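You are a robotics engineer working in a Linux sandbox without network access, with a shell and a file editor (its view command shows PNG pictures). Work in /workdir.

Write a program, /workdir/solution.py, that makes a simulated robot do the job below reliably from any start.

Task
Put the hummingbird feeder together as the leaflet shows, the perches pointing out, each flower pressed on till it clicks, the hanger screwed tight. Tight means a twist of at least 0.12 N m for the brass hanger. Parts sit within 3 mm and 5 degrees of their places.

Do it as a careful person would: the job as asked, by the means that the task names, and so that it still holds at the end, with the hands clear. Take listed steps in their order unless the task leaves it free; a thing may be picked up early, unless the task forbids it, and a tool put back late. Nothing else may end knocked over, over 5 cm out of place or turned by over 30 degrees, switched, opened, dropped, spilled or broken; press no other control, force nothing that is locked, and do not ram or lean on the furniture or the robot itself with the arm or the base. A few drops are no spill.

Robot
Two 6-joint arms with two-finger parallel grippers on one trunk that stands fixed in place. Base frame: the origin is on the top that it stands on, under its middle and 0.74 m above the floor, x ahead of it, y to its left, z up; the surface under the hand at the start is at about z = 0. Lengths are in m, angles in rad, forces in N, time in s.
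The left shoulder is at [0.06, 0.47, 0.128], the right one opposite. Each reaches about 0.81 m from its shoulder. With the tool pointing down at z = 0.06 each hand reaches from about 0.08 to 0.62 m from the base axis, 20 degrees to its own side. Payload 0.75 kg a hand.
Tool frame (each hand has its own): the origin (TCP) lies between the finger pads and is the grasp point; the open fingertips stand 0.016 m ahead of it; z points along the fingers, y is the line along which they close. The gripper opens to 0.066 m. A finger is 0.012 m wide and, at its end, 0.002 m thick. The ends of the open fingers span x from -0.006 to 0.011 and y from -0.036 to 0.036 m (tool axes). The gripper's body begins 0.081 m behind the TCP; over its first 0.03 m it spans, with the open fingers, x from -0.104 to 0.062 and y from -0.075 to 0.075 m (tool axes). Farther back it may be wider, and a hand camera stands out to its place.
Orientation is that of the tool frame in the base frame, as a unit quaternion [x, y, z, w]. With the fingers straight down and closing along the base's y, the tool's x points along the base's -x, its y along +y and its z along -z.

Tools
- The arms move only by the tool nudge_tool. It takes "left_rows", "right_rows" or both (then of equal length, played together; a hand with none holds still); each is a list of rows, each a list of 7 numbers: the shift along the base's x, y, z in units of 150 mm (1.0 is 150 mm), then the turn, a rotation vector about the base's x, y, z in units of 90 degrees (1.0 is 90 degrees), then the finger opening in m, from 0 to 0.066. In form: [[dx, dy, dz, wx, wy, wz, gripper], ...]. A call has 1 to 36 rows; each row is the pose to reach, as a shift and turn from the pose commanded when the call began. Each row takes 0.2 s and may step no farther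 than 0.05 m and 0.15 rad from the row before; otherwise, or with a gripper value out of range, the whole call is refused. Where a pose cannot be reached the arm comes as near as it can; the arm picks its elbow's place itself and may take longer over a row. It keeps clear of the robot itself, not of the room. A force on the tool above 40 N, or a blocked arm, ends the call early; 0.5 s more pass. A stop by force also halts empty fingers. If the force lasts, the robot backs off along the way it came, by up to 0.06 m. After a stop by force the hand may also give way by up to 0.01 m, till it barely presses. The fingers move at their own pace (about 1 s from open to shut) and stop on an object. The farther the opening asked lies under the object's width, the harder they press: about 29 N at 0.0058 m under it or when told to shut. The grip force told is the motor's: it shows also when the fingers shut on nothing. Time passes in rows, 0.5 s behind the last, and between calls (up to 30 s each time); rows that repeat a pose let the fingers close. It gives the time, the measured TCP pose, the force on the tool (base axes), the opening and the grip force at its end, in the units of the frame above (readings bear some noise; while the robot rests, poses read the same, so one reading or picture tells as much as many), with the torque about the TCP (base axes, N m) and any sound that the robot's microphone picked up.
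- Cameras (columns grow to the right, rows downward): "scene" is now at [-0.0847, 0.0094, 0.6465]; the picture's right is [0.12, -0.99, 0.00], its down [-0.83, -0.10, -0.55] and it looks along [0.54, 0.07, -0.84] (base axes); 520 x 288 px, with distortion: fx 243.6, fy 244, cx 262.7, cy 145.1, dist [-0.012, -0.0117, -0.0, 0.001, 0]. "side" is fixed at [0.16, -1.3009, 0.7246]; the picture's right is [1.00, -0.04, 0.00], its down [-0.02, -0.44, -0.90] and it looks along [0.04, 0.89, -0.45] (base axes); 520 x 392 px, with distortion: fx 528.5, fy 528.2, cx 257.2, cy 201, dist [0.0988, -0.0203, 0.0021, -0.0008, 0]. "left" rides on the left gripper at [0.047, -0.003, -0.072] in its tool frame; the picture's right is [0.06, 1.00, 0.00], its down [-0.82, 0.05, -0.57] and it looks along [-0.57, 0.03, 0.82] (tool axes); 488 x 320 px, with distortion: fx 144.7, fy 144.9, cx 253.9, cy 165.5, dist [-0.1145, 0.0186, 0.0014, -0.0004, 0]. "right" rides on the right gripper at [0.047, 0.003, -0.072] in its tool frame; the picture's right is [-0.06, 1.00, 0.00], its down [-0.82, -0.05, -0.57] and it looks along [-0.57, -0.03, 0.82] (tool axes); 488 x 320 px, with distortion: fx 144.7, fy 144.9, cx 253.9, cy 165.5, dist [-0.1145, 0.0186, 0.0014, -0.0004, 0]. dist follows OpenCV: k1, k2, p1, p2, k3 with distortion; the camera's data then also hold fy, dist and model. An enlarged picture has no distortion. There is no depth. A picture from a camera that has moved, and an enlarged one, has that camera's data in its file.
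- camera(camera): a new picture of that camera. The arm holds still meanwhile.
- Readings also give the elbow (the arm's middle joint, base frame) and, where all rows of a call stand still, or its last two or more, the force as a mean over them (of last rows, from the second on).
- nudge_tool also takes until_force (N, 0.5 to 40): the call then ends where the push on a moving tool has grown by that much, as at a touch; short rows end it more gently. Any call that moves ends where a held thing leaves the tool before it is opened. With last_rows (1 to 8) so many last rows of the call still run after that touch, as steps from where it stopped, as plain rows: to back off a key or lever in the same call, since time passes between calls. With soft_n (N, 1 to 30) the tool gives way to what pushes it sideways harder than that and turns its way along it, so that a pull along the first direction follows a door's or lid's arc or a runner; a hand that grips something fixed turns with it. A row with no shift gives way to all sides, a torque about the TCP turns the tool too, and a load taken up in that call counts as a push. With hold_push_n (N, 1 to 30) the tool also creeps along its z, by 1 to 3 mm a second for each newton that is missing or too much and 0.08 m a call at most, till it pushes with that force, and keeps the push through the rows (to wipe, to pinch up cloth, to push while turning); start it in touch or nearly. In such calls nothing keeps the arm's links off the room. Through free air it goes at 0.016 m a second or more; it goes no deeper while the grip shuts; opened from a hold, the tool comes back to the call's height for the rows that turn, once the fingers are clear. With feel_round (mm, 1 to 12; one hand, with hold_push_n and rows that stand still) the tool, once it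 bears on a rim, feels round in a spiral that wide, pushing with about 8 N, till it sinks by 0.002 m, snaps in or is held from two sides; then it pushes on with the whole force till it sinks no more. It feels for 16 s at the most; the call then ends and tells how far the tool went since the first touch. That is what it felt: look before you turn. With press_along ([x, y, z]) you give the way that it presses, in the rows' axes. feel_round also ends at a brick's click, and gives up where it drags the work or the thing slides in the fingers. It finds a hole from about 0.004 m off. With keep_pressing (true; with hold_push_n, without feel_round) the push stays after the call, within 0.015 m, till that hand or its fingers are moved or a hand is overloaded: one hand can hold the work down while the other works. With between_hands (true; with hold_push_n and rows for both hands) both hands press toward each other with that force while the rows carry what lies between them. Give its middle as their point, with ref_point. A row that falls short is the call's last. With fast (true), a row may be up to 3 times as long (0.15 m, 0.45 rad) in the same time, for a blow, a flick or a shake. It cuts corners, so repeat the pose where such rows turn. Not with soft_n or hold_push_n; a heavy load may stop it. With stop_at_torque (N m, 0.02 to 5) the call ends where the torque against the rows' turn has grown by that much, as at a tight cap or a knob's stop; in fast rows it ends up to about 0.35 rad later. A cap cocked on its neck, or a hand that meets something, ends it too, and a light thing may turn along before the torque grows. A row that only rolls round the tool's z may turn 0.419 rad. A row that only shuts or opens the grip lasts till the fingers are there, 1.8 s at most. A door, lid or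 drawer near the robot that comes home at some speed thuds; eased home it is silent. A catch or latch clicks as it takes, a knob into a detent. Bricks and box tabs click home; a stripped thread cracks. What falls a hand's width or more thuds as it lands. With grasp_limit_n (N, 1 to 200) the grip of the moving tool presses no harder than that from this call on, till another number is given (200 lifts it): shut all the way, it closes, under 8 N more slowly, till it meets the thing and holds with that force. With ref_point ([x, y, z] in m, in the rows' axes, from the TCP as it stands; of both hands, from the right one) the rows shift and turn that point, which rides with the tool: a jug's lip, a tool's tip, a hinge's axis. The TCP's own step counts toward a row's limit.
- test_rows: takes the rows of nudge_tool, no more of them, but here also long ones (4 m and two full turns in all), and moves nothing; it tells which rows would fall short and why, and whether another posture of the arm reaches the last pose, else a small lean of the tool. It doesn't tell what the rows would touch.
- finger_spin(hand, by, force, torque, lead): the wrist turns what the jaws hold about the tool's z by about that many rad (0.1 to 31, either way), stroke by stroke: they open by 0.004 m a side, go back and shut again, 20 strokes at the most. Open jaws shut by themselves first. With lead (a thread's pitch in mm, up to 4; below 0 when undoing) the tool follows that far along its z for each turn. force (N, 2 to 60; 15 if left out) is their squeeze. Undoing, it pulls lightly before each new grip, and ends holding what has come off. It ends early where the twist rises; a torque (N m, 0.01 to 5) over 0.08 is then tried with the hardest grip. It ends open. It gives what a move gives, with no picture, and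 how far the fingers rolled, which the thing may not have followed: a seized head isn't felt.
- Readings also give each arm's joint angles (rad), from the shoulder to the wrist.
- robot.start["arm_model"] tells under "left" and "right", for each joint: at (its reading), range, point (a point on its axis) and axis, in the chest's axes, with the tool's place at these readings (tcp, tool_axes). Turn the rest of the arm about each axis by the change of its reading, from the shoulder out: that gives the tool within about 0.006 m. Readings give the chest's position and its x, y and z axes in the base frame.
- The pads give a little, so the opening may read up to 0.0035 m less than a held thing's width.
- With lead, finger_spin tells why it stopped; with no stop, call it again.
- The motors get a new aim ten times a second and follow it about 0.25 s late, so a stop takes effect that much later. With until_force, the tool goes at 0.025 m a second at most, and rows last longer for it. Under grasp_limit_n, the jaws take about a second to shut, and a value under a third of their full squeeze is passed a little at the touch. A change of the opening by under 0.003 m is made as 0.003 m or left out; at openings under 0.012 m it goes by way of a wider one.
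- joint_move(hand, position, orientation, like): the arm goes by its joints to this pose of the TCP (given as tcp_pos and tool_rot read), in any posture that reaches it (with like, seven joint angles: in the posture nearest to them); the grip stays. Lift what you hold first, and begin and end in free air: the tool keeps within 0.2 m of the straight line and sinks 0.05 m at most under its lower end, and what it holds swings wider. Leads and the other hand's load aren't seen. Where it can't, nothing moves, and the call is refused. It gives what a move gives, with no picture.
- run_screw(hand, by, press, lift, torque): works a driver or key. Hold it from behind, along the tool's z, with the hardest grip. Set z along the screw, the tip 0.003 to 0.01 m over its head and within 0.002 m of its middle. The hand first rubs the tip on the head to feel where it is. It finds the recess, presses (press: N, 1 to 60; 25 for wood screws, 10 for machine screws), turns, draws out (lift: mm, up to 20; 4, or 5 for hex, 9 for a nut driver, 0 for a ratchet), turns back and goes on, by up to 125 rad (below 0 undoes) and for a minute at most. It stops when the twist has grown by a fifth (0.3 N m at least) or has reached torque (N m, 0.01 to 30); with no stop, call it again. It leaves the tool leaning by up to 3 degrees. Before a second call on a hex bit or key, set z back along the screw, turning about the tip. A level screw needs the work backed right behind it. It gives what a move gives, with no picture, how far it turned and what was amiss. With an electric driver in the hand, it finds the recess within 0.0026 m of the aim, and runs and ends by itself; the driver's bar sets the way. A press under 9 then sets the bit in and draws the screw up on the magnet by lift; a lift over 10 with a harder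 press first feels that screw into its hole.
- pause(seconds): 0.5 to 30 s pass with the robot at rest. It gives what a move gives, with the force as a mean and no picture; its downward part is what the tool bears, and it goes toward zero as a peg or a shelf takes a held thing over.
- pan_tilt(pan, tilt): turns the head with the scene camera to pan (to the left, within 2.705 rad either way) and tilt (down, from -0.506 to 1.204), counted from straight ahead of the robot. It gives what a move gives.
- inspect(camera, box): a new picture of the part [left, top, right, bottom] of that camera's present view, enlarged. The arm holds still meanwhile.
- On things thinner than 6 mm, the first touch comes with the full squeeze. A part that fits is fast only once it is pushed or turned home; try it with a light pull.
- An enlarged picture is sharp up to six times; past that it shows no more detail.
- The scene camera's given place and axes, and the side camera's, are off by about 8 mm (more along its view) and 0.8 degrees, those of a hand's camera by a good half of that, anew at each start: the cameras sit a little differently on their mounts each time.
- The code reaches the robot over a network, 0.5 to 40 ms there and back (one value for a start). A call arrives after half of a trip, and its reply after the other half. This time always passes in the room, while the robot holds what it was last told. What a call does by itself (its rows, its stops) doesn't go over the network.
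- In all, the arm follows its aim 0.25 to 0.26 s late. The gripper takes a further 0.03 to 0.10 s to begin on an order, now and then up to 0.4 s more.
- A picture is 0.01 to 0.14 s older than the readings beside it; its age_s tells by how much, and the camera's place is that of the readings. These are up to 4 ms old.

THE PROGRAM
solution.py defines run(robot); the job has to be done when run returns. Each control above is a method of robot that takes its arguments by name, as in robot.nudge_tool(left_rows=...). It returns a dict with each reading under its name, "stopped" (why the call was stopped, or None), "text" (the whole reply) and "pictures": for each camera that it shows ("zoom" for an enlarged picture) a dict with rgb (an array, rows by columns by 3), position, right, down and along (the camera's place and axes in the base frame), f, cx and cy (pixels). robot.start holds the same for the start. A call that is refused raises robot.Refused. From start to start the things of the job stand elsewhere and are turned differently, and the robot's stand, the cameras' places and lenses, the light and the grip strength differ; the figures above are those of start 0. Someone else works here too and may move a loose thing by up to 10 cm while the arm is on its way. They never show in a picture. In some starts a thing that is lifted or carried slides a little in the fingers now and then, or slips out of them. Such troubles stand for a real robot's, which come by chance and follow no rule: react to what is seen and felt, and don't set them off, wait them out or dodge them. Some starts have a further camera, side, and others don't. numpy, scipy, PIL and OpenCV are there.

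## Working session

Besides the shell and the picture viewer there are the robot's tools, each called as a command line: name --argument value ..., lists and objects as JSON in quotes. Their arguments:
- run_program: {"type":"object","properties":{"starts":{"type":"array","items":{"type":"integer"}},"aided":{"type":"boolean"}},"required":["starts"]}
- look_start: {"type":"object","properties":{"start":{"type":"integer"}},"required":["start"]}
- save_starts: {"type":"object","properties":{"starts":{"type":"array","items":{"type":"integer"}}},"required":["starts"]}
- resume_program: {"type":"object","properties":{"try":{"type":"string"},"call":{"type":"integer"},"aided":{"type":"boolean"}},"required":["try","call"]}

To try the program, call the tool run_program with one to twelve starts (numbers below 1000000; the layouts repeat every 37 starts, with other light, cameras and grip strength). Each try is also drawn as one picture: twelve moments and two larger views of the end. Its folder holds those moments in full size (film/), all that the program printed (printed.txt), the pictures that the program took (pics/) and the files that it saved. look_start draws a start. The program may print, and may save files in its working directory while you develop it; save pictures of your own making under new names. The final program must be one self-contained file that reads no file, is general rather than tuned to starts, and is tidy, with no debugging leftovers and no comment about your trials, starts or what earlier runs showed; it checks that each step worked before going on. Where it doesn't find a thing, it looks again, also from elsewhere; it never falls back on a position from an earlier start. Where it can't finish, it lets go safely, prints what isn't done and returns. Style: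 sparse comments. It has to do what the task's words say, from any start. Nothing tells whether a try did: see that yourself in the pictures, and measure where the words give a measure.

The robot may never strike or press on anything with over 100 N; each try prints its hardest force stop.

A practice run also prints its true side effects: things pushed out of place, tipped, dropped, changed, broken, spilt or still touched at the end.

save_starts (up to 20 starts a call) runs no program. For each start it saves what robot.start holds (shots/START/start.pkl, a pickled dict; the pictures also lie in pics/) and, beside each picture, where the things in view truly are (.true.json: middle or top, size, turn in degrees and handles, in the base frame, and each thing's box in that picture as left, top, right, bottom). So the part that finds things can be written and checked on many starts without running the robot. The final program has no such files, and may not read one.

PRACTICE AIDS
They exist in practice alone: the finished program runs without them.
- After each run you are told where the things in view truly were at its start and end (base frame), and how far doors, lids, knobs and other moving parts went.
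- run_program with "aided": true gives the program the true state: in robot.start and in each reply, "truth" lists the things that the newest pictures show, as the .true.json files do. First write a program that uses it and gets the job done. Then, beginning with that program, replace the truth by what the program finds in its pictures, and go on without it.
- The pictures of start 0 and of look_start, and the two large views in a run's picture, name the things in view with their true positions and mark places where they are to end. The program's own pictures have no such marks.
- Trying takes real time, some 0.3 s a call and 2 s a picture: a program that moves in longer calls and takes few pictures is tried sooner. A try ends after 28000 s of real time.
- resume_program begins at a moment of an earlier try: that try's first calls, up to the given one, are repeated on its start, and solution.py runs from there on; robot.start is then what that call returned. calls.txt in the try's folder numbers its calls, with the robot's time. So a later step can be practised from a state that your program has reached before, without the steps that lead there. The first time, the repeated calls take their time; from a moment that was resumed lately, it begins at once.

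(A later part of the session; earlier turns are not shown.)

```bash
cd /workdir && cat src/j_job.py
```

```text
class Job:
    def __init__(self, robot):
        self.robot, self.arms = robot, [Arm(robot, "left"), Arm(robot, "right")]
        self.basin, self.placed = None, []
        self.leads, self.blanks, self.fumbles = [], [], []
        self.troubles, self.unsure = 0, None
        self.site, self.moves, self.asides = None, 0, 0
        self.hanger_free, self.silent = False, 0
        self.mishaps = (Trouble, robot.Refused, ValueError, cv2.error)

    # What is known of the feeder.

    def feeder(self, loose=()):
        """The model of all that is together, but for the kinds named."""
        model = BASIN.model
        for kind, goal in self.placed:
            model = model if kind in loose else model.plus(kind.model, goal)
        return model

    def mounted(self, kinds, basin):
        return [(kind.model, basin @ goal) for kind, goal in self.placed if kind in kinds]

    def solid(self, base=BASIN.points):
        parts = [apply(goal, kind.bounds.points() if kind is HANGER else kind.points) for kind, goal in self.placed]
        return NOTHING if self.basin is None else apply(self.basin, np.vstack([base] + parts))

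    def tall(self):
        P = self.solid()
        return P[P[:, 2] > 32][::2]

    def free_seats(self, kind):
        taken = [goal[:3, 3] for other, goal in self.placed if other is kind]
        return [seat for seat in kind.seats if all(norm(seat[:3, 3] - p) > 20 for p in taken)]

    def missing(self):
        return [kind for kind in STEPS if self.free_seats(kind)]

    def snaps(self):
        return sum(arm.snaps for arm in self.arms)

    def use(self, arm):
        for other in self.arms:
            if other is not arm:
                other.park(self.tall())
        return arm

    def arm_for(self, point):
        arms = sorted((arm for arm in self.arms if arm.known), key=lambda arm: norm(flat(point) - arm.shoulder))
        change = self.troubles % 3 == 2 and norm(flat(point) - arms[-1].shoulder) < 540
        return self.use(arms[-1] if change else arms[0])

    # Looking.

    def fit_feeder(self, pic, at=None):
        """The basin's fit in a picture, near its known pose or about a point."""
        model = self.feeder([GASKET])
        if at is None:
            return follow_basin(pic.behind(*self.mounted([GASKET], self.basin)), model, self.basin)
        return search_basin(pic, model, at, 0 if self.basin is None else bearing(self.basin[:, 0]))

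    def feeder_spots(self, top):
        return top.spots(BASIN if self.free_seats(COVER) else COVER, 3)

    def scene_picture(self, P):
        return enlarged(self.robot, "scene", self.eye, self.eye.pixels(P))

    def survey(self):
        """Look over the table with the arms out of the way."""
        self.use(None)
        self.pics = [self.scene_picture([(x + a, y + b, 15) for a in (0, 260) for b in (0, 520)])
                     for x in (20, 250) for y in (-500, 0)]
        self.top, self.seen = TopView(self.pics, *TABLE), self.basin
        for at in self.feeder_spots(self.top) + ([] if self.basin is None else [apply(self.basin, BASIN.mark)]):
            fit = self.fit_feeder(self.scene_picture(ball(at, 140)), at)
            if fit.score > 0.5:
                self.seen = fit.W
                if self.basin is None or norm(flat(fit.W[:3, 3] - self.basin[:3, 3])) > 30:
                    self.basin = pose(flat(fit.W[:3, 3]), rot(Z * bearing(fit.W[:, 0])))
                return

    def sweep(self):
        """Pictures of the table from the hands' cameras, for what the head cannot see."""
        for x, y in ((150, 290), (380, 300), (300, 60), (380, -200), (150, -230)):
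            at = np.array([x, y, 15.0])
            arm = self.arm_for(at)
            arm.opening = 66
            arm.travel(arm.facing(at, 340, bearing(arm.shoulder - at)), self.tall())
            yield arm.picture(ball(at, 190)), at

    def loose_spots(self, kind, pics, low, high, basin):
        alike = [other for other in STEPS if {other.colour, kind.colour} in ({kind.colour}, {"yellow", "brass"})]
        rod = [(BASIN.model, basin)] if kind.colour in ("yellow", "brass") and self.free_seats(COVER) else []
        return TopView([pic.behind(*self.mounted(alike, basin), *rod) for pic in pics], low, high).spots(kind)

    def places(self, kind):
        """Where to look for a loose part: first where one was seen, then anew, then from elsewhere."""
        def fresh(spots):
            return [at for at in spots if all(other is not kind or norm(at - p) > 14 for other, p in self.blanks)]

        while self.leads:
            yield self.leads.pop(0)
        self.survey()
        self.leads = fresh(self.loose_spots(kind, self.pics, *TABLE, self.seen))
        self.leads.sort(key=lambda at: sum(norm(flat(at - T[:3, 3])) < 30 for T in self.fumbles) // 2
                        + (norm(flat(at - self.seen[:3, 3])) < 115))
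        while self.leads:
            yield self.leads.pop(0)
        for pic, at in self.sweep():
            yield from fresh(self.loose_spots(kind, [pic], at - 210, at + 210, self.basin))[:3]
        self.blanks = []

    def study(self, arm, kind, at):
        """A close look at a place. Gives the fit of a part of this kind, or None."""
        arm.opening, reach = 66, kind.radius + 45
        arm.travel(arm.facing(at, 185 + 0.8 * kind.radius, bearing(arm.shoulder - at)), self.tall())
        pic = arm.picture(ball(at, reach))
        spots = self.loose_spots(kind, [pic], at - reach - 20, at + reach + 20, self.basin)
        for spot in sorted(spots[:3], key=lambda spot: norm(spot - at))[:2]:
            on_feeder = norm(flat(spot - self.basin[:3, 3])) < 110
            guessed = guesses(pic, kind, spot, (5, 22, 38, 60) if on_feeder else (5,))
            if guessed:
                other = self.second_look(arm, pic, apply(guessed[0][0], kind.mark), kind.radius + 22)
                fit = identify([pic, other], kind, guessed)
                if fit is not None and all(norm(apply(W, kind.mark) - apply(fit.W, kind.mark)) > 13
                                           for _, W in self.mounted([kind], self.basin)):
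                    return fit

    def second_look(self, arm, pic, point, radius):
        """Another picture of a point, from well to one side of the first."""
        sight = pic.place[:3, 3] - point
        for yaw, tilt in ((0, 28), (50, 22), (-50, 22), (0, -33), (100, 15), (-100, 15), (0, 45), (60, -30), (-60, -30)):
            T = arm.facing(point, norm(sight), camera_side(pic.tool) + yaw * DEG, tilt * DEG)
            apart = angle(sight, (T @ arm.mount)[:3, 3] - point)
            if apart > 22 * DEG and arm.lowest(T) > 44 and arm.room(T, self.tall()) > 12 and arm.admits(T):
                arm.travel(T, self.tall())
                break
        return arm.picture(ball(point, radius))

    def find(self, kind):
        for at in self.places(kind):
            arm = self.arm_for(at)
            fit = self.study(arm, kind, at)
            if fit is not None:
                return arm, fit
            self.blanks.append((kind, at))
        raise Trouble(f"no {kind.name} is in sight")

    def locate(self, arm, pic):
        """Take the basin's pose from a picture; if it is not there, search in a wider one."""
        fit = self.fit_feeder(pic)
        if fit.score < 0.6:
            middle = apply(self.basin, BASIN.mark)
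            wide = arm.picture(ball(middle, 240)).behind(*pic.hidden[1:2] if arm.load else ())
            spots = self.feeder_spots(TopView([wide], middle - 220, middle + 220))
            fit = max([fit] + [self.fit_feeder(wide, at) for at in [middle] + spots[:2]], key=worth)
            if fit.score < 0.6:
                raise Trouble("the basin is not where it was")
        self.basin = fit.W
        return fit

    def check_load(self, arm):
        load = arm.load
        if abs(arm.gap - load.hold.width + 1) > 4:
            raise Trouble(f"the {load.kind.name} has left the fingers")
        pic = arm.picture(ball(apply(arm.tool @ load.H, load.kind.mark), min(load.kind.radius, 76) + 4))
        fit = fit_load(pic, load)
        if fit.score < 0.55:
            raise Trouble(f"the {load.kind.name} sits badly in the fingers")
        load.H = inv(pic.tool) @ fit.W

    def seat_of(self, kind, W, seats):
        """The pose on one of these seats that a part has, in the basin's axes, or None."""
        for seat in seats:
            off = difference(self.basin @ seat, W)
            spin = wrap(bearing((inv(self.basin @ seat) @ W)[:, 0]), 2 * np.pi / kind.spins) if kind.spins < 5 else 0
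            lean = angle(W[:3, 2], self.basin[:3, 2])
            level = off[2] + kind.radius * lean < 5.5 if kind.wide else lean < 8 * DEG
            if norm(off[:2]) < 2.8 and abs(off[2]) < 5 and abs(spin) < 3.6 * DEG and level:
                return seat @ turn(Z * bearing((inv(self.basin @ seat) @ W)[:, 0]))

    def inspect(self, arm, kind, goal, turned=0):
        """Look at a seat. Gives the pose of the part on it, or None."""
        point = apply(self.basin @ goal, kind.mark)
        arm.opening = 66
        arm.travel(arm.facing(point, 150 + 0.8 * kind.radius, camera_side(arm.tool) + turned * DEG), self.tall())
        pic = arm.picture(ball(point, kind.radius + 40))
        self.locate(arm, pic.behind((kind.model, self.basin @ goal)))
        fit = max((follow_part(pic.behind((self.feeder(), self.basin)), kind, self.basin @ goal @ turn(Z * a * DEG))
                   for a in range(0, 180, 30 if kind is HANGER else 180)), key=worth)
        seat = min(kind.seats, key=lambda seat: norm(seat[:3, 3] - goal[:3, 3]))
        return self.seat_of(kind, fit.W, [seat]) if fit.score > 0.55 else None

    def confirm(self, kind, arm=None):
        """Count the part on the seat last worked on, if it sits well. Else that is the next place to look at."""
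        goal, snaps = self.unsure
        point = apply(self.basin @ goal, kind.mark)
        if arm is None or kind is HANGER or kind is FLOWER and self.snaps() == snaps:
            arm = self.arm_for(point)
        found = self.inspect(arm, kind, goal)
        for _ in range(2):
            if found is not None and kind is FLOWER and self.snaps() == snaps and not self.press_flower(arm, found):
                found = self.inspect(arm, kind, goal)
        if found is not None and kind is HANGER:
            self.tighten(arm, found)
        self.unsure = None
        if found is None:
            print(f"No {kind.name} sits well on the seat.")
            self.leads = [point]
            return False
        self.placed.append((kind, found))
        self.leads = self.leads if self.free_seats(kind) else []
        self.silent += kind is FLOWER and self.snaps() == snaps
        return True

    # Handling.

    def choose(self, arm, kind, fit, aims):
        """The best grasp that serves the first aim that any grasp serves, and that aim."""
        ranked = ranked_grasps(arm, self.top, fit.pics[0], kind, fit.W)
        solid, barred = self.solid(NOTHING) if kind is BASIN else self.solid(), []

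        def like(T, others, degrees):
            return sum(norm(T[:3, 3] - V[:3, 3]) < 15 and norm(twist(T, V)[3:]) < degrees * DEG for V in others)

        ranked.sort(key=lambda entry: entry[0] + 2 * like(entry[2].tool(fit.W), self.fumbles, 22))
        for aim in aims:
            serves = {}
            for _, number, grasp in ranked:
                T = grasp.tool(fit.W)
                if serves.get(number) is False or like(T, barred, 14) or arm.joints_for(T) is None:
                    continue
                arm.opening = grasp.opening
                if number not in serves:
                    serves[number] = aim(arm, grasp) is not None
                if serves[number] and gripper(grasp.opening).distance(apply(inv(T), solid)) > 0.5:
                    if np.isfinite(arm.strain(backed(T, grasp.stand_off()), 3)) and arm.admits(backed(T, grasp.stand_off()), T):
                        return grasp, aim
                    barred.append(T)
        raise Trouble(f"there is no way to take the {kind.name}")

    def pick(self, arm, grasp, W):
        kind, T = grasp.kind, grasp.tool(W)
        self.fumbles.append(T)
        arm.opening, back = grasp.opening, grasp.stand_off()
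        arm.travel(backed(T, back), np.vstack([self.tall(), apply(W, kind.points[::4])]))
        pic = arm.picture(ball(apply(W, kind.mark), kind.radius + 8))
        fit = self.fit_feeder(pic) if kind is BASIN else follow_part(pic, kind, W)
        if fit.score < 0.5:
            raise Trouble(f"the {kind.name} is not where it was")
        if kind is not PERCH:
            moved = pose(fit.W[:3, 3], align(W[:3, 2], fit.W[:3, 2]) @ W[:3, :3])
            grasp = Grasp(kind, grasp.hold, grasp.H @ inv(moved) @ fit.W)
        T = grasp.tool(fit.W)
        arm.move(arm.within_reach(backed(T, back - 9)), backed(T, 14), step=20)
        arm.settle(backed(T, 14), 0.8, 3)
        arm.move(T, step=5, free=False)
        if arm.miss(T) @ T[:3, 2] > 2:
            arm.move(backed(T, -1), free=False)
            if arm.miss(T) @ T[:3, 2] > grasp.hold.depth + 1.5:
                raise Trouble(f"the fingers do not get round the {kind.name}")
            arm.send([arm.q])
        arm.grip(0)
        if abs(arm.gap - grasp.hold.width + 1) > 3.5:
            raise Trouble(f"the fingers did not get the {kind.name}")
        slid = apply(inv(arm.tool) @ fit.W, grasp.point) - grasp.hold.pads
        grasp.H = pose(slid * [1, 0, 1]) @ grasp.H
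        arm.load = grasp
        arm.move(raised(arm.tool, 26), step=9, free=False)
        self.fumbles.pop()

    def unhand(self, arm, opening):
        """Stop pressing first, or the hand would drop as it opens."""
        arm.send([arm.q])
        arm.opening, arm.load = min(66, opening), None
        arm.send([arm.q] * (2 + int((opening - arm.gap) / 12)))

    def release(self, arm, back=38, spread=10):
        self.unhand(arm, arm.gap + spread)
        arm.move(arm.within_reach(backed(arm.tool, back)), step=13, free=False)

    def touch_down(self, arm, T):
        """Lower the load till the table bears it, and let go."""
        arm.move(raised(T, 8), step=15)
        for height in range(2, -14, -3):
            arm.move(raised(T, height), free=False, step=3)
            if -arm.miss(T)[2] - height > 3:
                break
        W = arm.tool @ arm.load.H
        self.release(arm)
        return W

    def standing(self, arm, grasp, upright=True):
        return set_down_pose(arm, self.top, grasp, free_spot(arm, self.top, self.basin), self.solid(), upright)

    def lying(self, arm, grasp):
        return self.standing(arm, grasp, False)

    def put_aside(self, arm, aims):
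        kind = arm.load.kind
        T = next((T for T in (aim(arm, arm.load) for aim in aims) if T is not None), None)
        if T is None:
            raise Trouble(f"there is no place to put the {kind.name} down")
        arm.travel(raised(T, 30), self.tall())
        self.leads.insert(0, flat(apply(self.touch_down(arm, T), kind.mark)) + 15 * Z)
        self.asides += 1
        if self.asides > 2:
            self.site, self.asides, self.troubles = None, 0, self.troubles + 1

    def goal_for(self, arm, grasp, slack=9):
        return placement(arm, grasp, self.basin, self.free_seats(grasp.kind), self.solid(), slack)

    def vantage(self, arm, T):
        """A pose near T from which the camera sees the seat and the feeder past the load."""
        kind, hover, back = arm.load.kind, raised(T, arm.load.kind.clear), -heading(camera_side(T))
        mouth, best = apply(T @ arm.load.H, Z * (kind.entry + 2)), (-1, hover)
        for shift in [back * d for d in (0, 25, 50, 90, 140)] + [np.cross(back, Z) * d for d in (110, -110, 190, -190)]:
            V = pose(shift) @ hover
            if arm.room(V, self.tall()) > 8 and np.isfinite(arm.strain(V)):
                pic = arm.view(copy.copy(arm.lens), V).behind((kind.model, V @ arm.load.H))
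                seen = min(Outline(pic, self.feeder(), self.basin).share, 0.45) + 0.3 * pic.clear(mouth[None])[0]
                if seen - norm(shift) / 900 > best[0] and arm.admits(V):
                    best = (seen - norm(shift) / 900, V)
        return best[1]

    def lower(self, arm, T, gate, feel):
        """Whether the load goes down past a height over T at which it may catch."""
        def caught():
            return -arm.miss(T)[2] > gate - 3

        arm.move(raised(T, gate + 3.5), step=12)
        arm.settle(raised(T, gate + 3.5), 0.5)
        arm.move(raised(T, gate - 2.5), step=2, free=False)
        arm.move(raised(T, gate - 6), step=2, free=False)
        if caught() and arm.force[2] < 6:
            arm.move(raised(T, gate - 9), step=2, free=False)
        if caught() and feel:
            arm.feel()
        return not caught() and norm(flat(arm.miss(T))) < 5.5

    def seat(self, arm, T):
        """Push the load home. From here on it is never lifted unseen, for it may have snapped fast."""
        kind, arm.load = arm.load.kind, None
        if kind is GASKET:
            # Drawn against the near wall, its far side drops in and the outer finger gets past the rim.
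            out = unit(flat(T[:3, 3] - self.basin[:3, 3]))
            for by, height in ((4.5, 4), (4.5, -0.5), (2, -1)):
                arm.move(pose(out * by + Z * height) @ T, step=2, free=False)
            return
        for height in (*np.arange(1, -arm.miss(T)[2] - 2, 6)[::-1], -3):
            arm.move(raised(T, height), step=3, free=False)
            if -arm.miss(T)[2] > height + 7:
                break
        for force in (8, 13):
            if -arm.miss(T)[2] > 2:
                arm.press(force)

    def press_flower(self, arm, goal):
        """Bear on the flower's top with the fingertips till it snaps."""
        top, snaps = apply(self.basin @ goal, 22 * Z), arm.snaps
        poses = (downward(top, bearing(top - self.basin[:3, 3]) + yaw * DEG) @ pose(-TIPS) for yaw in (0, 180, 30, -30))
        T = min((arm.within_reach(raised(T, 30), top) for T in poses), key=lambda T: angle(T[:3, 2], -Z) + arm.strain(T) / 4)
        T = pose(top - apply(T, TIPS)) @ T
        arm.opening = 16
        arm.travel(raised(T, 25), self.tall())
        arm.move(raised(T, 6), step=10)
        arm.settle(raised(T, 6), 1.0, 3)
        arm.move(raised(T, -3), step=3, free=False)
        for force in (8, 14, 19, 23, 27, 30):
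            if arm.snaps == snaps and arm.force[2] < 36:
                arm.press(force)
        self.release(arm)
        return arm.snaps > snaps

    def tighten(self, arm, goal):
        """Turn the hanger by its ring till it is tight. The fingertips bear on its knob, which holds the feeder still."""
        def above(height, roll):
            p = apply(self.basin, goal[:3, 3] * Z + height * Z) + TIPS[2] * Z
            q = arm.joints_for(downward(p, bearing(arm.shoulder - p)))
            if q is None:
                raise Trouble("the hanger is out of reach")
            return arm.chain.forward(np.r_[q[:5], sense * roll] + arm.offsets)

        def first_roll(ring, loose):
            """Closing jaws turn a ring that stands askew, so they may meet it askew only while it is loose."""
            lead = (ring - bearing(above(20, -2.85)[:, 0])) % np.pi
            return -2.85 + (np.pi - lead + 0.1) * (lead > (1.15 if loose else 0.15))

        def stroke(first, step):
            """The wrist's angle at which the hanger held against it, or None."""
            for to in [first, *np.linspace(first, 2.85, int((2.85 - first) / step) + 2)]:
                twists.append(arm.roll(sense * to, 18))
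                idle = np.clip(max(twists[:10]), 0.08, 0.16)
                if twists[-1] > idle + 0.2 or min(twists[-5:]) > idle + 0.12:
                    return to

        sense, twists, held = -np.sign(arm.chain.links(arm.q)[2][5, 2]), [], None
        roll, arm.opening = first_roll(bearing((self.basin @ goal)[:, 0]), False), 46
        arm.travel(above(92, roll), self.tall())
        arm.settle(above(92, roll), 1.5)
        try:
            for count in range(14):
                arm.move(above(23, roll), step=15)
                pic = arm.picture(ball(apply(self.basin, 30 * Z), 95))
                self.locate(arm, pic.behind((HANGER.bounds, self.basin @ goal)))
                arm.settle(above(20, roll), 0.6)
                arm.grip(0)
                arm.move(above(12, roll), step=3, free=False)
                # It counts as tight only if it holds again at once under a fresh grip.
                before, held = held, stroke(roll, 0.36 if held is None else 0.13)
                for push in (8, 0):
                    arm.roll(arm.q[5] - sense * 0.03, push)
                if before is not None and held is not None and held < roll + 1.3:
                    return
                roll = first_roll(bearing(arm.tool[:, 0]) + 0.3, count < 3 and held is None)
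                self.unhand(arm, 46)
                arm.move(above(23, sense * arm.q[5]), step=5, free=False)
            raise Trouble("the hanger does not get tight")
        finally:
            self.unhand(arm, 46)
            arm.move(raised(arm.tool, 85), step=15, free=False)

    def insert(self, arm):
        """Bring the load onto a free seat, still gripped. Gives the tool's pose for that seat."""
        kind = arm.load.kind
        for _ in range(2 if kind is COVER else 4):
            goal = self.goal_for(arm, arm.load, slack=4)
            if goal is None:
                break
            planned = self.basin @ goal @ inv(arm.load.H)
            arm.travel(raised(planned, kind.clear) if kind is COVER else self.vantage(arm, planned), self.tall())
            self.check_load(arm)
            if kind is not COVER:
                near = apply(self.basin, goal[:3, 3] * [0.5, 0.5, 0] + 30 * Z)
                self.locate(arm, arm.picture(ball(near, 95)).behind((kind.model, arm.tool @ arm.load.H)))
            T = self.basin @ goal @ inv(arm.load.H)
            if norm(twist(planned, T)[:3]) > 15 or norm(twist(planned, T)[3:]) > 8 * DEG:
                continue
            arm.travel(raised(T, kind.clear), self.tall())
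            if kind is GASKET:
                arm.settle(raised(T, kind.clear), 1.0, 2)
            if kind is COVER and not self.lower(arm, T, ROD_TOP - goal[2, 3] - 7, feel=False):
                break
            self.unsure = (goal, self.snaps())
            if self.lower(arm, T, kind.entry, feel=kind is not GASKET) or self.snaps() > self.unsure[1]:
                return T
            arm.move(raised(arm.tool, kind.clear + arm.miss(T)[2]), step=9, free=False)
        raise Trouble(f"the {kind.name} does not go onto its seat")

    def fit_one(self):
        """One go at putting the next part on. If it lies badly for that, it is only laid out better."""
        kind = self.missing()[0]
        if self.unsure and not kind.wide:
            self.survey()
            if self.confirm(kind):
                return
        self.unsure = None
        self.site_basin()
        arm, fit = self.find(kind)
        seated = self.seat_of(kind, fit.W, self.free_seats(kind))
        if seated is not None:
            self.unsure = (seated, self.snaps())
            if self.confirm(kind, arm):
                return
        aside = [self.standing, self.lying]
        aims = [functools.partial(self.goal_for, slack=18), self.goal_for]
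        if kind is COVER and norm(flat(fit.W[:3, 3] - self.basin[:3, 3])) < 100:
            aims = []
        elif kind is COVER and not self.review(arm, GASKET):
            # The held cover hides the feeder, so this is also the last look at where that stands.
            return
        grasp, aim = self.choose(arm, kind, fit, aims + aside)
        self.pick(arm, grasp, fit.W)
        if aim in aside:
            self.check_load(arm)
            return self.put_aside(arm, aside)
        self.asides = 0
        self.seat(arm, self.insert(arm))
        self.release(arm, 88 if kind is HANGER else 38, 6 if kind is MOAT else 10)
        self.confirm(kind, arm)

    def recover(self):
        """Put down what a hand still holds and get both hands clear."""
        for arm in self.arms:
            with contextlib.suppress(*self.mishaps):
                if arm.load and arm.gap > 3:
                    arm.move(arm.within_reach(raised(arm.tool, arm.load.kind.clear)), free=False, step=15)
                    self.put_aside(arm, [self.standing, self.lying])
            with contextlib.suppress(*self.mishaps):
                if arm.load or not arm.parked and arm.lowest(arm.tool) < 130:
                    self.release(arm)

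    def persist(self, done, action, tries):
        for _ in range(tries):
            if done():
                return
            try:
                action()
            except self.mishaps as trouble:
                print("Trying again:", trouble)
                self.troubles, self.leads = self.troubles + 1, []
                self.recover()
        if not done():
            raise Trouble("too many attempts have failed")

    # The steps.

    def learn_arm(self):
        """Calibrate one more arm, the nearer to the basin first."""
        if any(arm.known for arm in self.arms):
            self.site_basin()
        self.basin = None
        self.survey()
        if self.basin is None:
            raise Trouble("the basin is not in sight")
        arm = min((arm for arm in self.arms if not arm.known), key=lambda arm: norm(self.basin[:3, 3] - arm.shoulder))
        self.basin = calibrate(self.use(arm), self.basin)

    def site_basin(self):
        """Carry the basin to a better place, if there is one."""
        stayed = self.site is not None and norm(flat(self.basin[:3, 3] - self.site)) < 25
        if stayed or self.moves == 7 or not self.free_seats(HANGER):
            return
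        self.survey()
        rest = TopView([pic.behind(*self.mounted(STEPS, self.seen)) for pic in self.pics], *TABLE)
        site = basin_site(self.arms, rest, self.seen, bool(self.free_seats(PERCH)))
        if site is not None:
            self.moves += 1
            arm, middle = self.arm_for(self.basin[:3, 3]), apply(self.basin, BASIN.mark)
            arm.travel(arm.facing(middle, 260, bearing(arm.shoulder - middle)), self.tall())
            fit = self.locate(arm, arm.picture(ball(middle, 120)))
            grasp, _ = self.choose(arm, BASIN, fit, [lambda arm, grasp: arm.joints_for(raised(site @ inv(grasp.H), 45))])
            self.pick(arm, grasp, fit.W)
            T = site @ inv(arm.load.H)
            arm.move(raised(arm.tool, 12), raised(T, 38), step=20)
            self.basin = self.touch_down(arm, T)
        self.site = self.basin[:3, 3]

    def free_hanger(self):
        """Lay the hanger elsewhere if it touches a part that is needed before it."""
        arm, fit = self.find(HANGER)
        pic, near = fit.pics[0], (apply(fit.W, HANGER.points)[:, None] + ball(0, 4)).reshape(-1, 3)
        others = np.max([tint(pic, kind.colour) for kind in (PERCH, GASKET, MOAT)], 0)
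        if (sample(others, pic.pixels(near)[None, ::3]) > 0.6).mean() > 0.002:
            self.pick(arm, self.choose(arm, HANGER, fit, [self.lying])[0], fit.W)
            self.check_load(arm)
            self.put_aside(arm, [self.lying])
        self.hanger_free = True

    def prepare(self):
        self.use(None)
        self.robot.pan_tilt(pan=0.0, tilt=1.05)
        self.eye = Picture(self.robot.camera(camera="scene")["pictures"]["scene"])
        self.persist(lambda: all(arm.known for arm in self.arms), self.learn_arm, 9)
        with contextlib.suppress(Trouble):
            self.persist(lambda: self.hanger_free, self.free_hanger, 3)

    def assemble(self):
        self.leads = []
        self.persist(lambda: not self.missing(), self.fit_one, 50)

    def review(self, arm, kind):
        """Look at the parts of a kind once more. One that has come off no longer counts."""
        for entry in [entry for entry in self.placed if entry[0] is kind]:
            self.placed = [other for other in self.placed if other is not entry]
            try:
                if self.inspect(self.use(arm), *entry) is None and self.inspect(arm, *entry, turned=35) is None:
                    print(f"A {kind.name} is off its seat.")
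                    entry, self.leads = None, []
            finally:
                self.placed += [entry] if entry else []
        return not self.free_seats(kind)

    def finish(self):
        self.recover()
        for arm in self.arms:
            with contextlib.suppress(*self.mishaps):
                arm.park(self.tall())
        missing = [f"{len(self.free_seats(kind))} {kind.name}" for kind in self.missing()]
        if self.silent:
            missing.append(f"{self.silent} flower not heard to click")
        print("Not done: " + ", ".join(missing) if missing else "Done: the feeder is together and the hanger is tight.")
```

```bash
cd /workdir && cat src/e_parts.py src/f_arm.py
```

```text
QUARTERS = [turn(Z * k * np.pi / 2) for k in range(4)]
TIPS = np.array([2.5, 0, 15.3])
ROD_TOP = 94


class Hold:
    """A way to grip a part: the point between the jaws, the width there and how far the tips reach past it.

    `sides` gives a penalty for each direction, in the part's axes, in which the camera may stand.
    `pads` is where the point is to be in the tool's axes."""

    def __init__(self, point, width, depth, sides=None, x=TIPS[0]):
        self.point, self.width, self.depth, self.sides = np.array(point, float), width, depth, sides or {0: 0}
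        self.pads = np.array([x, 0, TIPS[2] - depth])


class Kind:
    """A sort of part.

    Its seats are poses in the basin's axes, and it fits them in `spins` ways. Lowered onto one, it can first
    catch at the height `entry`, and is out of everything's way at `clear`. `mark` is the middle of its bulk."""

    def __init__(self, name, model, mark, holds, seats=(), spins=24, entry=0.0, clear=45.0):
        self.name, self.model, self.mark, self.holds = name, model, np.array(mark, float), holds
        self.seats, self.spins, self.entry, self.clear = seats, spins, entry, clear
        self.colour, self.points = dict(dim="slate", gilt="brass").get(model.colours[0], model.colours[0]), model.points()
        self.radius = norm(self.points - self.mark).max()
        self.bounds = Model(None, [Tube(norm(flat(self.points)).max(), 0, self.points[:, 2].max())])
        self.wide = self.bounds.shapes[0].outer > 60

    def lowest(self, W):
        return apply(W, self.points)[:, 2].min()


def basin_shapes():
    shapes = [Tube(70, 29, 30, 67, drawn="tT"), Tube(69.8, 1.7, 29, 65, drawn="b"), Tube(65, 1, 3, drawn=""),
              Tube(8, 3, 54, drawn="s")]
    for T in QUARTERS:
        at = apply(T, [46, 0, 0])
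        shapes += [box((66, 92), (-9.05, 9.05), (0.55, 7.5), T), box((79.1, 86.9), (-3.9, 3.9), (7.5, 21.7), T),
                   Tube(8.1, 3, 43.6, at=at, drawn="s"), Tube(5.45, 30, 45.6, at=at, drawn="t")]
    return shapes


def perch_shapes():
    return [box((-7.35, 7.35), (-7.35, 7.35), (0, 16)), box((-4.45, 4.45), (-4.45, 4.45), (15.99, 16.01), solid=False),
            box((6.35, 31), (-2.9, 2.9), (0.8, 5.4)), Tube(2.8, -24, 24, at=(31, 0, 3), R=rot(X * np.pi / 2))]


def cover_shapes():
    holes = [Tube(8.2, 0, 9.5, at=apply(T, [46, 0, 0]), solid=False, drawn="t") for T in QUARTERS]
    return [Tube(74.2, 0, 9.5, drawn="tb"), Tube(16, 9.5, 34, 8.4, drawn="tTs")] + holes


def flower_shapes():
    petals = [Tube(8.85, 20, 22.4, at=9.1 * heading(k * 72 * DEG), drawn="tb") for k in range(5)]
    return [Tube(11.4, 0, 20, 9.1, drawn="bsB"), Tube(4.5, 20, 22.41, drawn="t", solid=False),
            Tube(8, 20, 22.3, drawn="")] + petals


def hanger_shapes():
    shapes = [Tube(12, 0, 16), Tube(2.3, 16, 50, drawn="s")]
    for k in range(16):
        out = np.array([np.cos(k * np.pi / 8), 0, np.sin(k * np.pi / 8)])
        shapes.append(Tube(2.3, -2.75, 2.75, at=out * 12.6 + Z * 62.6, R=frame(np.cross(out, Y), Y), drawn="s"))
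    return shapes


def around(radius, z):
    return [T @ pose([radius, 0, z]) for T in QUARTERS]


BASIN = Kind("basin", Model("white", basin_shapes()).plus(Model("brass", [Tube(2.5, 54, ROD_TOP, drawn="ts")])),
             (0, 0, 20), [Hold((0, 0, 45), 16, 7), Hold((0, 0, 73), 5, 7, {0: 2}), Hold((0, 0, 90.5), 5, 3, {0: 4})])
PERCH = Kind("perch", Model("red", perch_shapes()), (2, 0, 9),
             [Hold((0, 0, 10.5), 14.7, 4.3, {180: 0, 0: 0.8, 90: 1, 270: 1}),
              Hold((0, 0, 13.5), 14.7, 2.5, {180: 1, 0: 1.8, 90: 2, 270: 2}),
              Hold((19, 0, 3.5), 5.8, 2.5, {180: 2, 0: 2.5})],
             around(83, 7.5), spins=1, entry=14.2)
GASKET = Kind("gasket", Model("teal", [Tube(70, 8.2, 10.5, 62.7, drawn="tbT"), Tube(65, 0, 8.2, 62.7, drawn="bB")]),
              (0, 0, 6), [Hold((0, 66.35, 9), 7.3, 3, {0: 0, 180: 0})], [pose(Z * 21.8)], entry=9.5, clear=86)
COVER = Kind("cover", Model("red", cover_shapes()), (0, 0, 10), [Hold((0, 0, 22), 32, 8)],
             [pose(Z * 27)], spins=4, entry=24.3, clear=80)
GUARD = Kind("bee guard", Model("dim", [Tube(4.2, 1.5, 15.3, drawn="s"), Tube(3, 0, 2, drawn="b"),
                                        Tube(7.45, 15.3, 23.4), Tube(5.5, 20, 24.8, drawn="t")]),
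             (0, 0, 17), [Hold((0, 0, 19.8), 14.9, 3.3)], around(46, 29.6), entry=16)
FLOWER = Kind("flower", Model("yellow", flower_shapes()), (0, 0, 16),
              [Hold((0, 0, 21.2), 35.4, 5), Hold((0, 0, 7), 22.8, 4, {0: 1})], around(46, 36.8), entry=18.3)
MOAT = Kind("ant moat", Model("green", [Tube(25, 20, 21, 21.8, drawn="tT"), Tube(22, 0, 20, 21, drawn="b"),
                                        Tube(21.8, 0, 3, 3.5, drawn=""), Tube(8, 3, 25, 3.5, drawn="tTs")]),
            (0, 0, 14), [Hold((0, 0, 20), 16, 5), Hold((0, 0, 20.5), 50, 5, {0: 1.5})], [pose(Z * 60.8)],
            entry=33.2, clear=56)
HANGER = Kind("hanger", Model("gilt", hanger_shapes()), (0, 0, 9), [Hold((0, 0, 9.5), 24, 4.5, x=1)],
              [pose(Z * 90)], entry=5, clear=31)
STEPS = [PERCH, GASKET, COVER, GUARD, FLOWER, MOAT, HANGER]


@functools.lru_cache(None)
def fingers(gap):
    tip = [(x, y, TIPS[2]) for y in (0, 1.5) for x in (8, -2)]
    waist = [(x, y, -25) for y in (4, 20) for x in (15.8, -16.6)]
    knee = [(x, y, z) for y in (4.5, 23) for x, z in ((23, -40), (30, -50), (26, -60), (-25, -55))]
    shapes = []
    for side in (-1, 1):
        for corners, lines in ((tip + waist, [(0, 1), (0, 2), (0, 4), (2, 6), (1, 5)]), (waist + knee, [])):
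            shapes.append(Block([(x, side * (gap / 2 + y), z) for x, y, z in corners], lines=lines))
    return Model("dark", shapes)


@functools.lru_cache(None)
def gripper(gap):
    """The fingers with the rail, the camera, the motor and the wrist."""
    def slab(profile, half):
        return Block([(x, y, z) for x, z in profile for y in (-half, half)])

    return fingers(gap).plus(Model("dark", [
        box((-20, 20), (-75, 75), (-95, -73)), slab([(35, -66), (57, -70), (65, -82), (44, -135), (0, -95)], 22),
        slab([(0, -81), (-95, -96), (-104, -121), (-60, -135), (0, -135)], 27), box((-35, 44), (-35, 35), (-205, -95))]))


@functools.lru_cache(None)
def corners(gap):
    return np.vstack([shape.corners for shape in gripper(gap).shapes])
DOWN = np.diag([-1.0, 1.0, -1.0])
ROW_UNITS = np.array([150] * 3 + [np.pi / 2] * 3)
STIFFNESS = np.array([200, 200, 200, 100, 100, 50])
NOTHING = np.zeros((0, 3))


class Trouble(Exception):
    """A step went wrong in a way that a fresh attempt may mend."""


def downward(p, yaw, tilt=0.0):
    """A tool pose with the camera on the side `yaw`; a tilt above 0 lowers the camera."""
    return pose(p, rot(Z * (yaw + np.pi)) @ rot(-Y * tilt) @ DOWN)


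def camera_side(T):
    return bearing(T[:3, 1]) + np.pi / 2


def backed(T, by):
    return T @ pose(-Z * by)


class Arm:
    """One arm, moved in true poses: zero errors and the friction of its joints are made up for."""

    def __init__(self, robot, hand):
        self.robot, self.hand = robot, hand
        self.chain = Chain(robot.start, hand)
        self.shoulder = flat(self.chain.points[0])
        self.lens = Picture(robot.start["pictures"][hand])
        self.told_mount = inv(read_pose(robot.start, hand)) @ self.lens.place
        self.mount = self.told_mount
        self.offsets = np.zeros(6)
        self.snaps, self.parked, self.known = 0, False, False
        self.note(robot.start)
        self.opening, self.load = min(self.gap, 66), None
        self.sag, self.play = np.array([[0, 16, 8, 0, 2, 0], [7, 9, 7, 3, 3, 3]]) * 1e-3
        self.way, self.doubt = np.zeros(6), np.tile(np.diag([6e-3, 4e-3]) ** 2, (6, 1, 1))
        self.command_present_pose()

    def note(self, reply):
        self.reply = reply
        told = np.array(reply[self.hand + "_joint angles"])[JOINTS]
        q = self.chain.refine(read_pose(reply, self.hand), told)
        self.q = told if q is None else q
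        self.gap = reply[self.hand + "_finger_gap"] * 1000
        self.force = np.array(reply[self.hand + "_contact_force"])
        self.snaps += bool(re.search(r"heard:.*(snap|click)", reply["text"]))

    def command_present_pose(self):
        """Rows count from the commanded pose, so that has to be known. `aim` is that pose with the arm's sag."""
        T, self.aim = self.chain.forward(self.q), self.q + self.sag
        with contextlib.suppress(self.robot.Refused):
            self.note(self.robot.joint_move(hand=self.hand, position=(T[:3, 3] / 1000).tolist(),
                                            orientation=Rotation.from_matrix(T[:3, :3]).as_quat().tolist(),
                                            like=self.reply[self.hand + "_joint angles"]))

    @property
    def tool(self):
        return self.chain.forward(self.q + self.offsets)

    def joints_for(self, T):
        q = self.chain.inverse(T)
        return q - self.offsets if q is not None and self.chain.allows(q - self.offsets) else None

    def strain(self, T, slack=0.0):
        """How awkward a pose is: 0 at ease, about 1 with the arm stretched or the wrist at its end."""
        q = self.joints_for(T)
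        if q is None or self.chain.slack(q) < slack or abs(q[5]) > 2.97 - slack / 100:
            return np.inf
        return ramp(self.chain.slack(q), 30, 0) + ramp(abs(q[5]), 2.6, 3.0)

    def rows(self, aims):
        start, *poses = (self.chain.forward(q - self.sag) for q in (self.aim, *aims))
        return {self.hand + "_rows": [[*twist(start, T) / ROW_UNITS, self.opening / 1000] for T in poses]}

    def send(self, aims, **options):
        """Command these joint angles, one after the other. Gives the reason if the robot stopped."""
        self.parked, steps = False, [self.aim]
        for q in aims:
            steps += self.chain.steps(steps[-1], q)
        for first in range(1, len(steps), 24):
            part = steps[first:first + 24]
            self.note(self.robot.nudge_tool(**self.rows(part), **options))
            self.aim = part[-1].copy()
            if self.reply["stopped"] or "out of reach" in self.reply["text"] or norm(self.aim - self.q) > 0.25:
                reason = self.reply["stopped"] or "it fell short"
                self.command_present_pose()
                return reason

    def follow(self, path, free=True):
        """Run through joint angles, leading each joint by its play. In free air, learn from where it ends."""
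        aims, last, aim, began = [], self.q, self.aim, self.q
        for q in path:
            moves = np.abs(q - last) > 8e-4
            self.way = np.where(moves, np.sign(q - last), self.way)
            aim = np.where(moves, q + self.way * self.play, aim)
            last = np.where(moves, q, last)
            aims.append(aim)
        stopped = self.send(aims)
        if stopped:
            raise Trouble(f"the {self.hand} arm was stopped: {stopped}")
        if free and norm(self.force) < 16:
            self.learn(began)

    def learn(self, began):
        """A Kalman step for each joint: how far it sags, and how wide its play is."""
        far = norm(self.q - began)
        for j, P in enumerate(self.doubt):
            P += np.diag([min(0.012 * far, 6e-3) + 5e-4, 3e-4]) ** 2
            h = np.array([1, self.way[j]])
            miss = self.aim[j] - self.q[j] - self.way[j] * self.play[j]
            if abs(self.q[j] - began[j]) < 1e-3 and -2 * self.play[j] < miss * self.way[j] < 0:
                continue
            gain = P @ h / (h @ P @ h + (2.5e-3 + min(0.02 * far, 4e-3)) ** 2)
            P -= np.outer(gain, h @ P)
            self.aim[j] -= gain[0] * miss
            self.sag[j] -= gain[0] * miss
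            self.play[j] = np.clip(self.play[j] + gain[1] * miss, 1e-3, 0.03)

    def limber(self):
        """Rock all joints to and fro to learn their play."""
        middle = self.q
        for side in (1, -1, 1, -1, 1, -1):
            self.follow([middle + side * np.array([6, 6, -6, 6, 6, 6]) * s for s in (5e-4, 1.5e-3)])

    def line(self, goal, q0, step):
        """Joint angles along a straight line of the tool's point."""
        q1 = self.joints_for(goal)
        if q1 is None:
            raise Trouble(f"the {self.hand} arm cannot reach {goal[:3, 3].round()}")
        turns = [self.chain.forward(q0 + (q1 - q0) * s + self.offsets) for s in np.linspace(0, 1, 9)]
        turned = 8 * max(norm(twist(A, B)[3:]) for A, B in zip(turns, turns[1:]))
        p0 = turns[0][:3, 3]
        n = int(max(norm(goal[:3, 3] - p0) / step, turned / 0.12)) + 1
        path = []
        for s in np.arange(1, n + 1) / n:
            q = q0 + (q1 - q0) * s + self.offsets
            on_line = self.chain.refine(pose(p0 + (goal[:3, 3] - p0) * s, self.chain.forward(q)[:3, :3]), q)
            path.append((q if on_line is None else on_line) - self.offsets)
        return path

    def legs(self, goals, step):
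        legs = []
        for goal in goals:
            legs.append(self.line(goal, legs[-1][-1] if legs else self.q, step))
        return legs

    def glide(self, path, free=True):
        before = path[-2] if len(path) > 1 else self.q
        if norm(path[-1] - before) > 0.03:
            path = path[:-1] + [path[-1] + unit(before - path[-1]) * 0.012, path[-1]]
        self.follow(path, free)

    def move(self, *goals, step=35.0, free=True):
        self.glide(sum(self.legs(goals, step), []), free)

    def within_reach(self, T, about=None):
        """T, leant toward the middle of the arm's range and turned off the wrist's end as far as it takes."""
        about = T[:3, 3] if about is None else about
        axis = unit(np.cross(about - self.shoulder, Z)) * np.sign(norm(flat(about) - self.shoulder) - 330)
        for lean, spin in itertools.product(range(0, 60, 5), (0, 15, -15)):
            leant = swung(swung(T, Z * spin * DEG, about), axis * lean * DEG, about)
            if self.joints_for(leant) is not None:
                return leant
        return T

    def miss(self, goal):
        return goal[:3, 3] - self.tool[:3, 3]

    def settle(self, goal, within=0.5, tries=4):
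        for _ in range(tries):
            if norm(self.miss(goal) * [1, 1, 0.5]) < within or norm(self.force) > 22:
                break
            self.move(goal)

    def press(self, force):
        """Bear straight down: each joint's aim is set off by its share of the force."""
        lead = self.chain.jacobian(self.q + self.offsets)[1][2] / 1000 * -force / STIFFNESS
        self.follow([self.q + lead * share for share in (0.7, 1, 1)], free=False)

    def feel(self):
        """Feel round for the opening under the load, and sink into it."""
        self.note(self.robot.nudge_tool(**self.rows([self.aim] * 4), hold_push_n=5, feel_round=4, press_along=[0, 0, -1]))
        self.command_present_pose()

    def roll(self, to, push):
        """Turn the wrist while bearing down and giving way sideways. Gives the torque against a clockwise turn."""
        aim = self.aim + 0.5 * (self.force - push * Z) @ self.chain.jacobian(self.q + self.offsets)[1][:3] / 1000 / STIFFNESS
        aim[5] = to
        stopped = self.send([aim], stop_at_torque=0.25)
        if stopped and "torque" not in stopped:
            raise Trouble(f"the {self.hand} arm was stopped: {stopped}")
        return np.inf if stopped else self.reply[self.hand + "_torque"][2]

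    def grip(self, opening):
        self.opening = float(np.clip(opening, 0, 66))
        self.send([self.aim])

    def lowest(self, T):
        low = apply(T, corners(round(self.gap)))[:, 2].min()
        return min(low, self.load.kind.lowest(T @ self.load.H)) if self.load else low

    def room(self, T, points):
        """How far the hand and its load stay from these points."""
        P = apply(inv(T), points)
        room = gripper(round(max(self.gap, self.opening))).distance(P)
        return min(room, self.load.kind.bounds.distance(apply(inv(self.load.H), P))) if self.load else room

    def clearance(self, T, gap):
        """Roughly how far the hand stays from the room that the robot keeps free round the arm's foot and the post."""
        balls = np.array([(0, side * y, z, r) for side in (-1, 1)
                          for y, z, r in ((gap / 2 + 5, -20, 26), (gap / 2 + 2, -67, 46), (57, -91, 37))]
                         + [(57, 0, -90, 25), (-90, 0, -118, 32), (0, 0, -155, 35), (0, 0, -210, 35)])
        P = apply(T, balls[:, :3])
        body = ((self.shoulder, 30, 109), (self.shoulder, 124, 46), (0, 30, 46), (0, 600, 14))
        return min((np.hypot(norm(flat(P) - foot), np.maximum(P[:, 2] - top, 0)) - radius - balls[:, 3]).min()
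                   for foot, top, radius in body)

    def hindered(self, path):
        """The numbers of those joint angles at which the arm would meet the robot's body."""
        if all(self.clearance(self.chain.forward(q + self.offsets), self.opening) > 35 for q in path):
            return []
        if abs(self.gap - self.opening) > 3 and not self.load:
            self.grip(self.opening)
        picked = np.unique(np.linspace(0, len(path) - 1, 24).round().astype(int))
        text = self.robot.test_rows(**self.rows([path[k] for k in picked]))["text"]
        short = re.search(r"fall short: rows? ([\d, ]+)", text)
        return [picked[int(k) - 1] for k in re.findall(r"\d+", short[1])] if short else []

    def admits(self, *poses, spare=7):
        """Whether the arm can take these poses in turn, and the last one with some way to spare."""
        p = flat(poses[-1][:3, 3])
        body = min((self.shoulder, 0 * p), key=lambda centre: norm(centre - p))
        qs = [self.joints_for(T) for T in (*poses, pose(spare * unit(body - p) - 2 * Z) @ poses[-1])]
        if any(q is None for q in qs) or any(self.clearance(T, self.opening) < -4 for T in poses):
            return False
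        return all(k < 3 for k in self.hindered(list(np.linspace(self.q, qs[0], 5)[1:-1]) + qs))

    def routes(self, goal):
        for height in (52, 80, 110, 140, 180):
            ends = [self.within_reach(raised(T, max(0, height - self.lowest(T)))) for T in (self.tool, goal)]
            yield ends
            if min(T[0, 3] for T in ends) < 260:
                out = [self.within_reach(pose(X * max(0, 260 - T[0, 3])) @ T) for T in ends]
                yield [ends[0], *out, ends[1]]

    def travel(self, goal, tall=NOTHING):
        """Up, across and down, by the lowest route that passes the points of the tall things."""
        fallback, least = None, min(8, *(self.clearance(T, self.opening) - 2 for T in (self.tool, goal)))
        for stops in self.routes(goal):
            try:
                legs = self.legs(stops + [goal], 40)
            except Trouble:
                continue
            across = np.array(sum(legs[1:-1], legs[0][-1:]))
            poses = [self.chain.forward(q + self.offsets) for q in (*across, *(across[1:] + across[:-1]) / 2)]
            if all(map(self.chain.allows, across[1:-1])) and all(
                    self.lowest(T) > 44 and self.room(T, tall) > 11 and self.clearance(T, self.opening) > least
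                    for T in poses):
                fallback = sum(legs, [])
                if not self.hindered(fallback):
                    break
        if fallback is None:
            raise Trouble(f"the {self.hand} arm finds no way to {goal[:3, 3].round()}")
        self.glide(fallback)

    def park(self, tall=NOTHING):
        if not self.parked:
            self.travel(downward([270, 560 * np.sign(self.shoulder[1]), 200], np.pi), tall)
            self.parked = True

    def view(self, pic, T):
        """The picture as taken from the tool pose T."""
        pic.tool, pic.place, pic.hidden = T, T @ self.mount, [(fingers(round(self.gap)), T)]
        return pic

    def picture(self, P):
        """An enlarged picture of the hand's camera that takes in these points."""
        uv = self.lens.project(apply(inv(self.tool @ self.mount), P))
        pic = enlarged(self.robot, self.hand, self.lens, uv)
        q = self.chain.refine(pic.place @ inv(self.told_mount), self.q)
        pic.q = self.q if q is None else q
        return self.view(pic, self.chain.forward(pic.q + self.offsets))

    def facing(self, point, distance, yaw, tilt=0.0, lean=15 * DEG):
        """The tool pose from which the camera sees a point `lean` off the fingers' direction."""
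        T = downward((0, 0, 0), yaw, tilt)
        seen = self.mount[:3, 3] + distance * np.array([-np.sin(lean), 0, np.cos(lean)])
        return self.within_reach(pose(point - apply(T, seen)) @ T, point)
```

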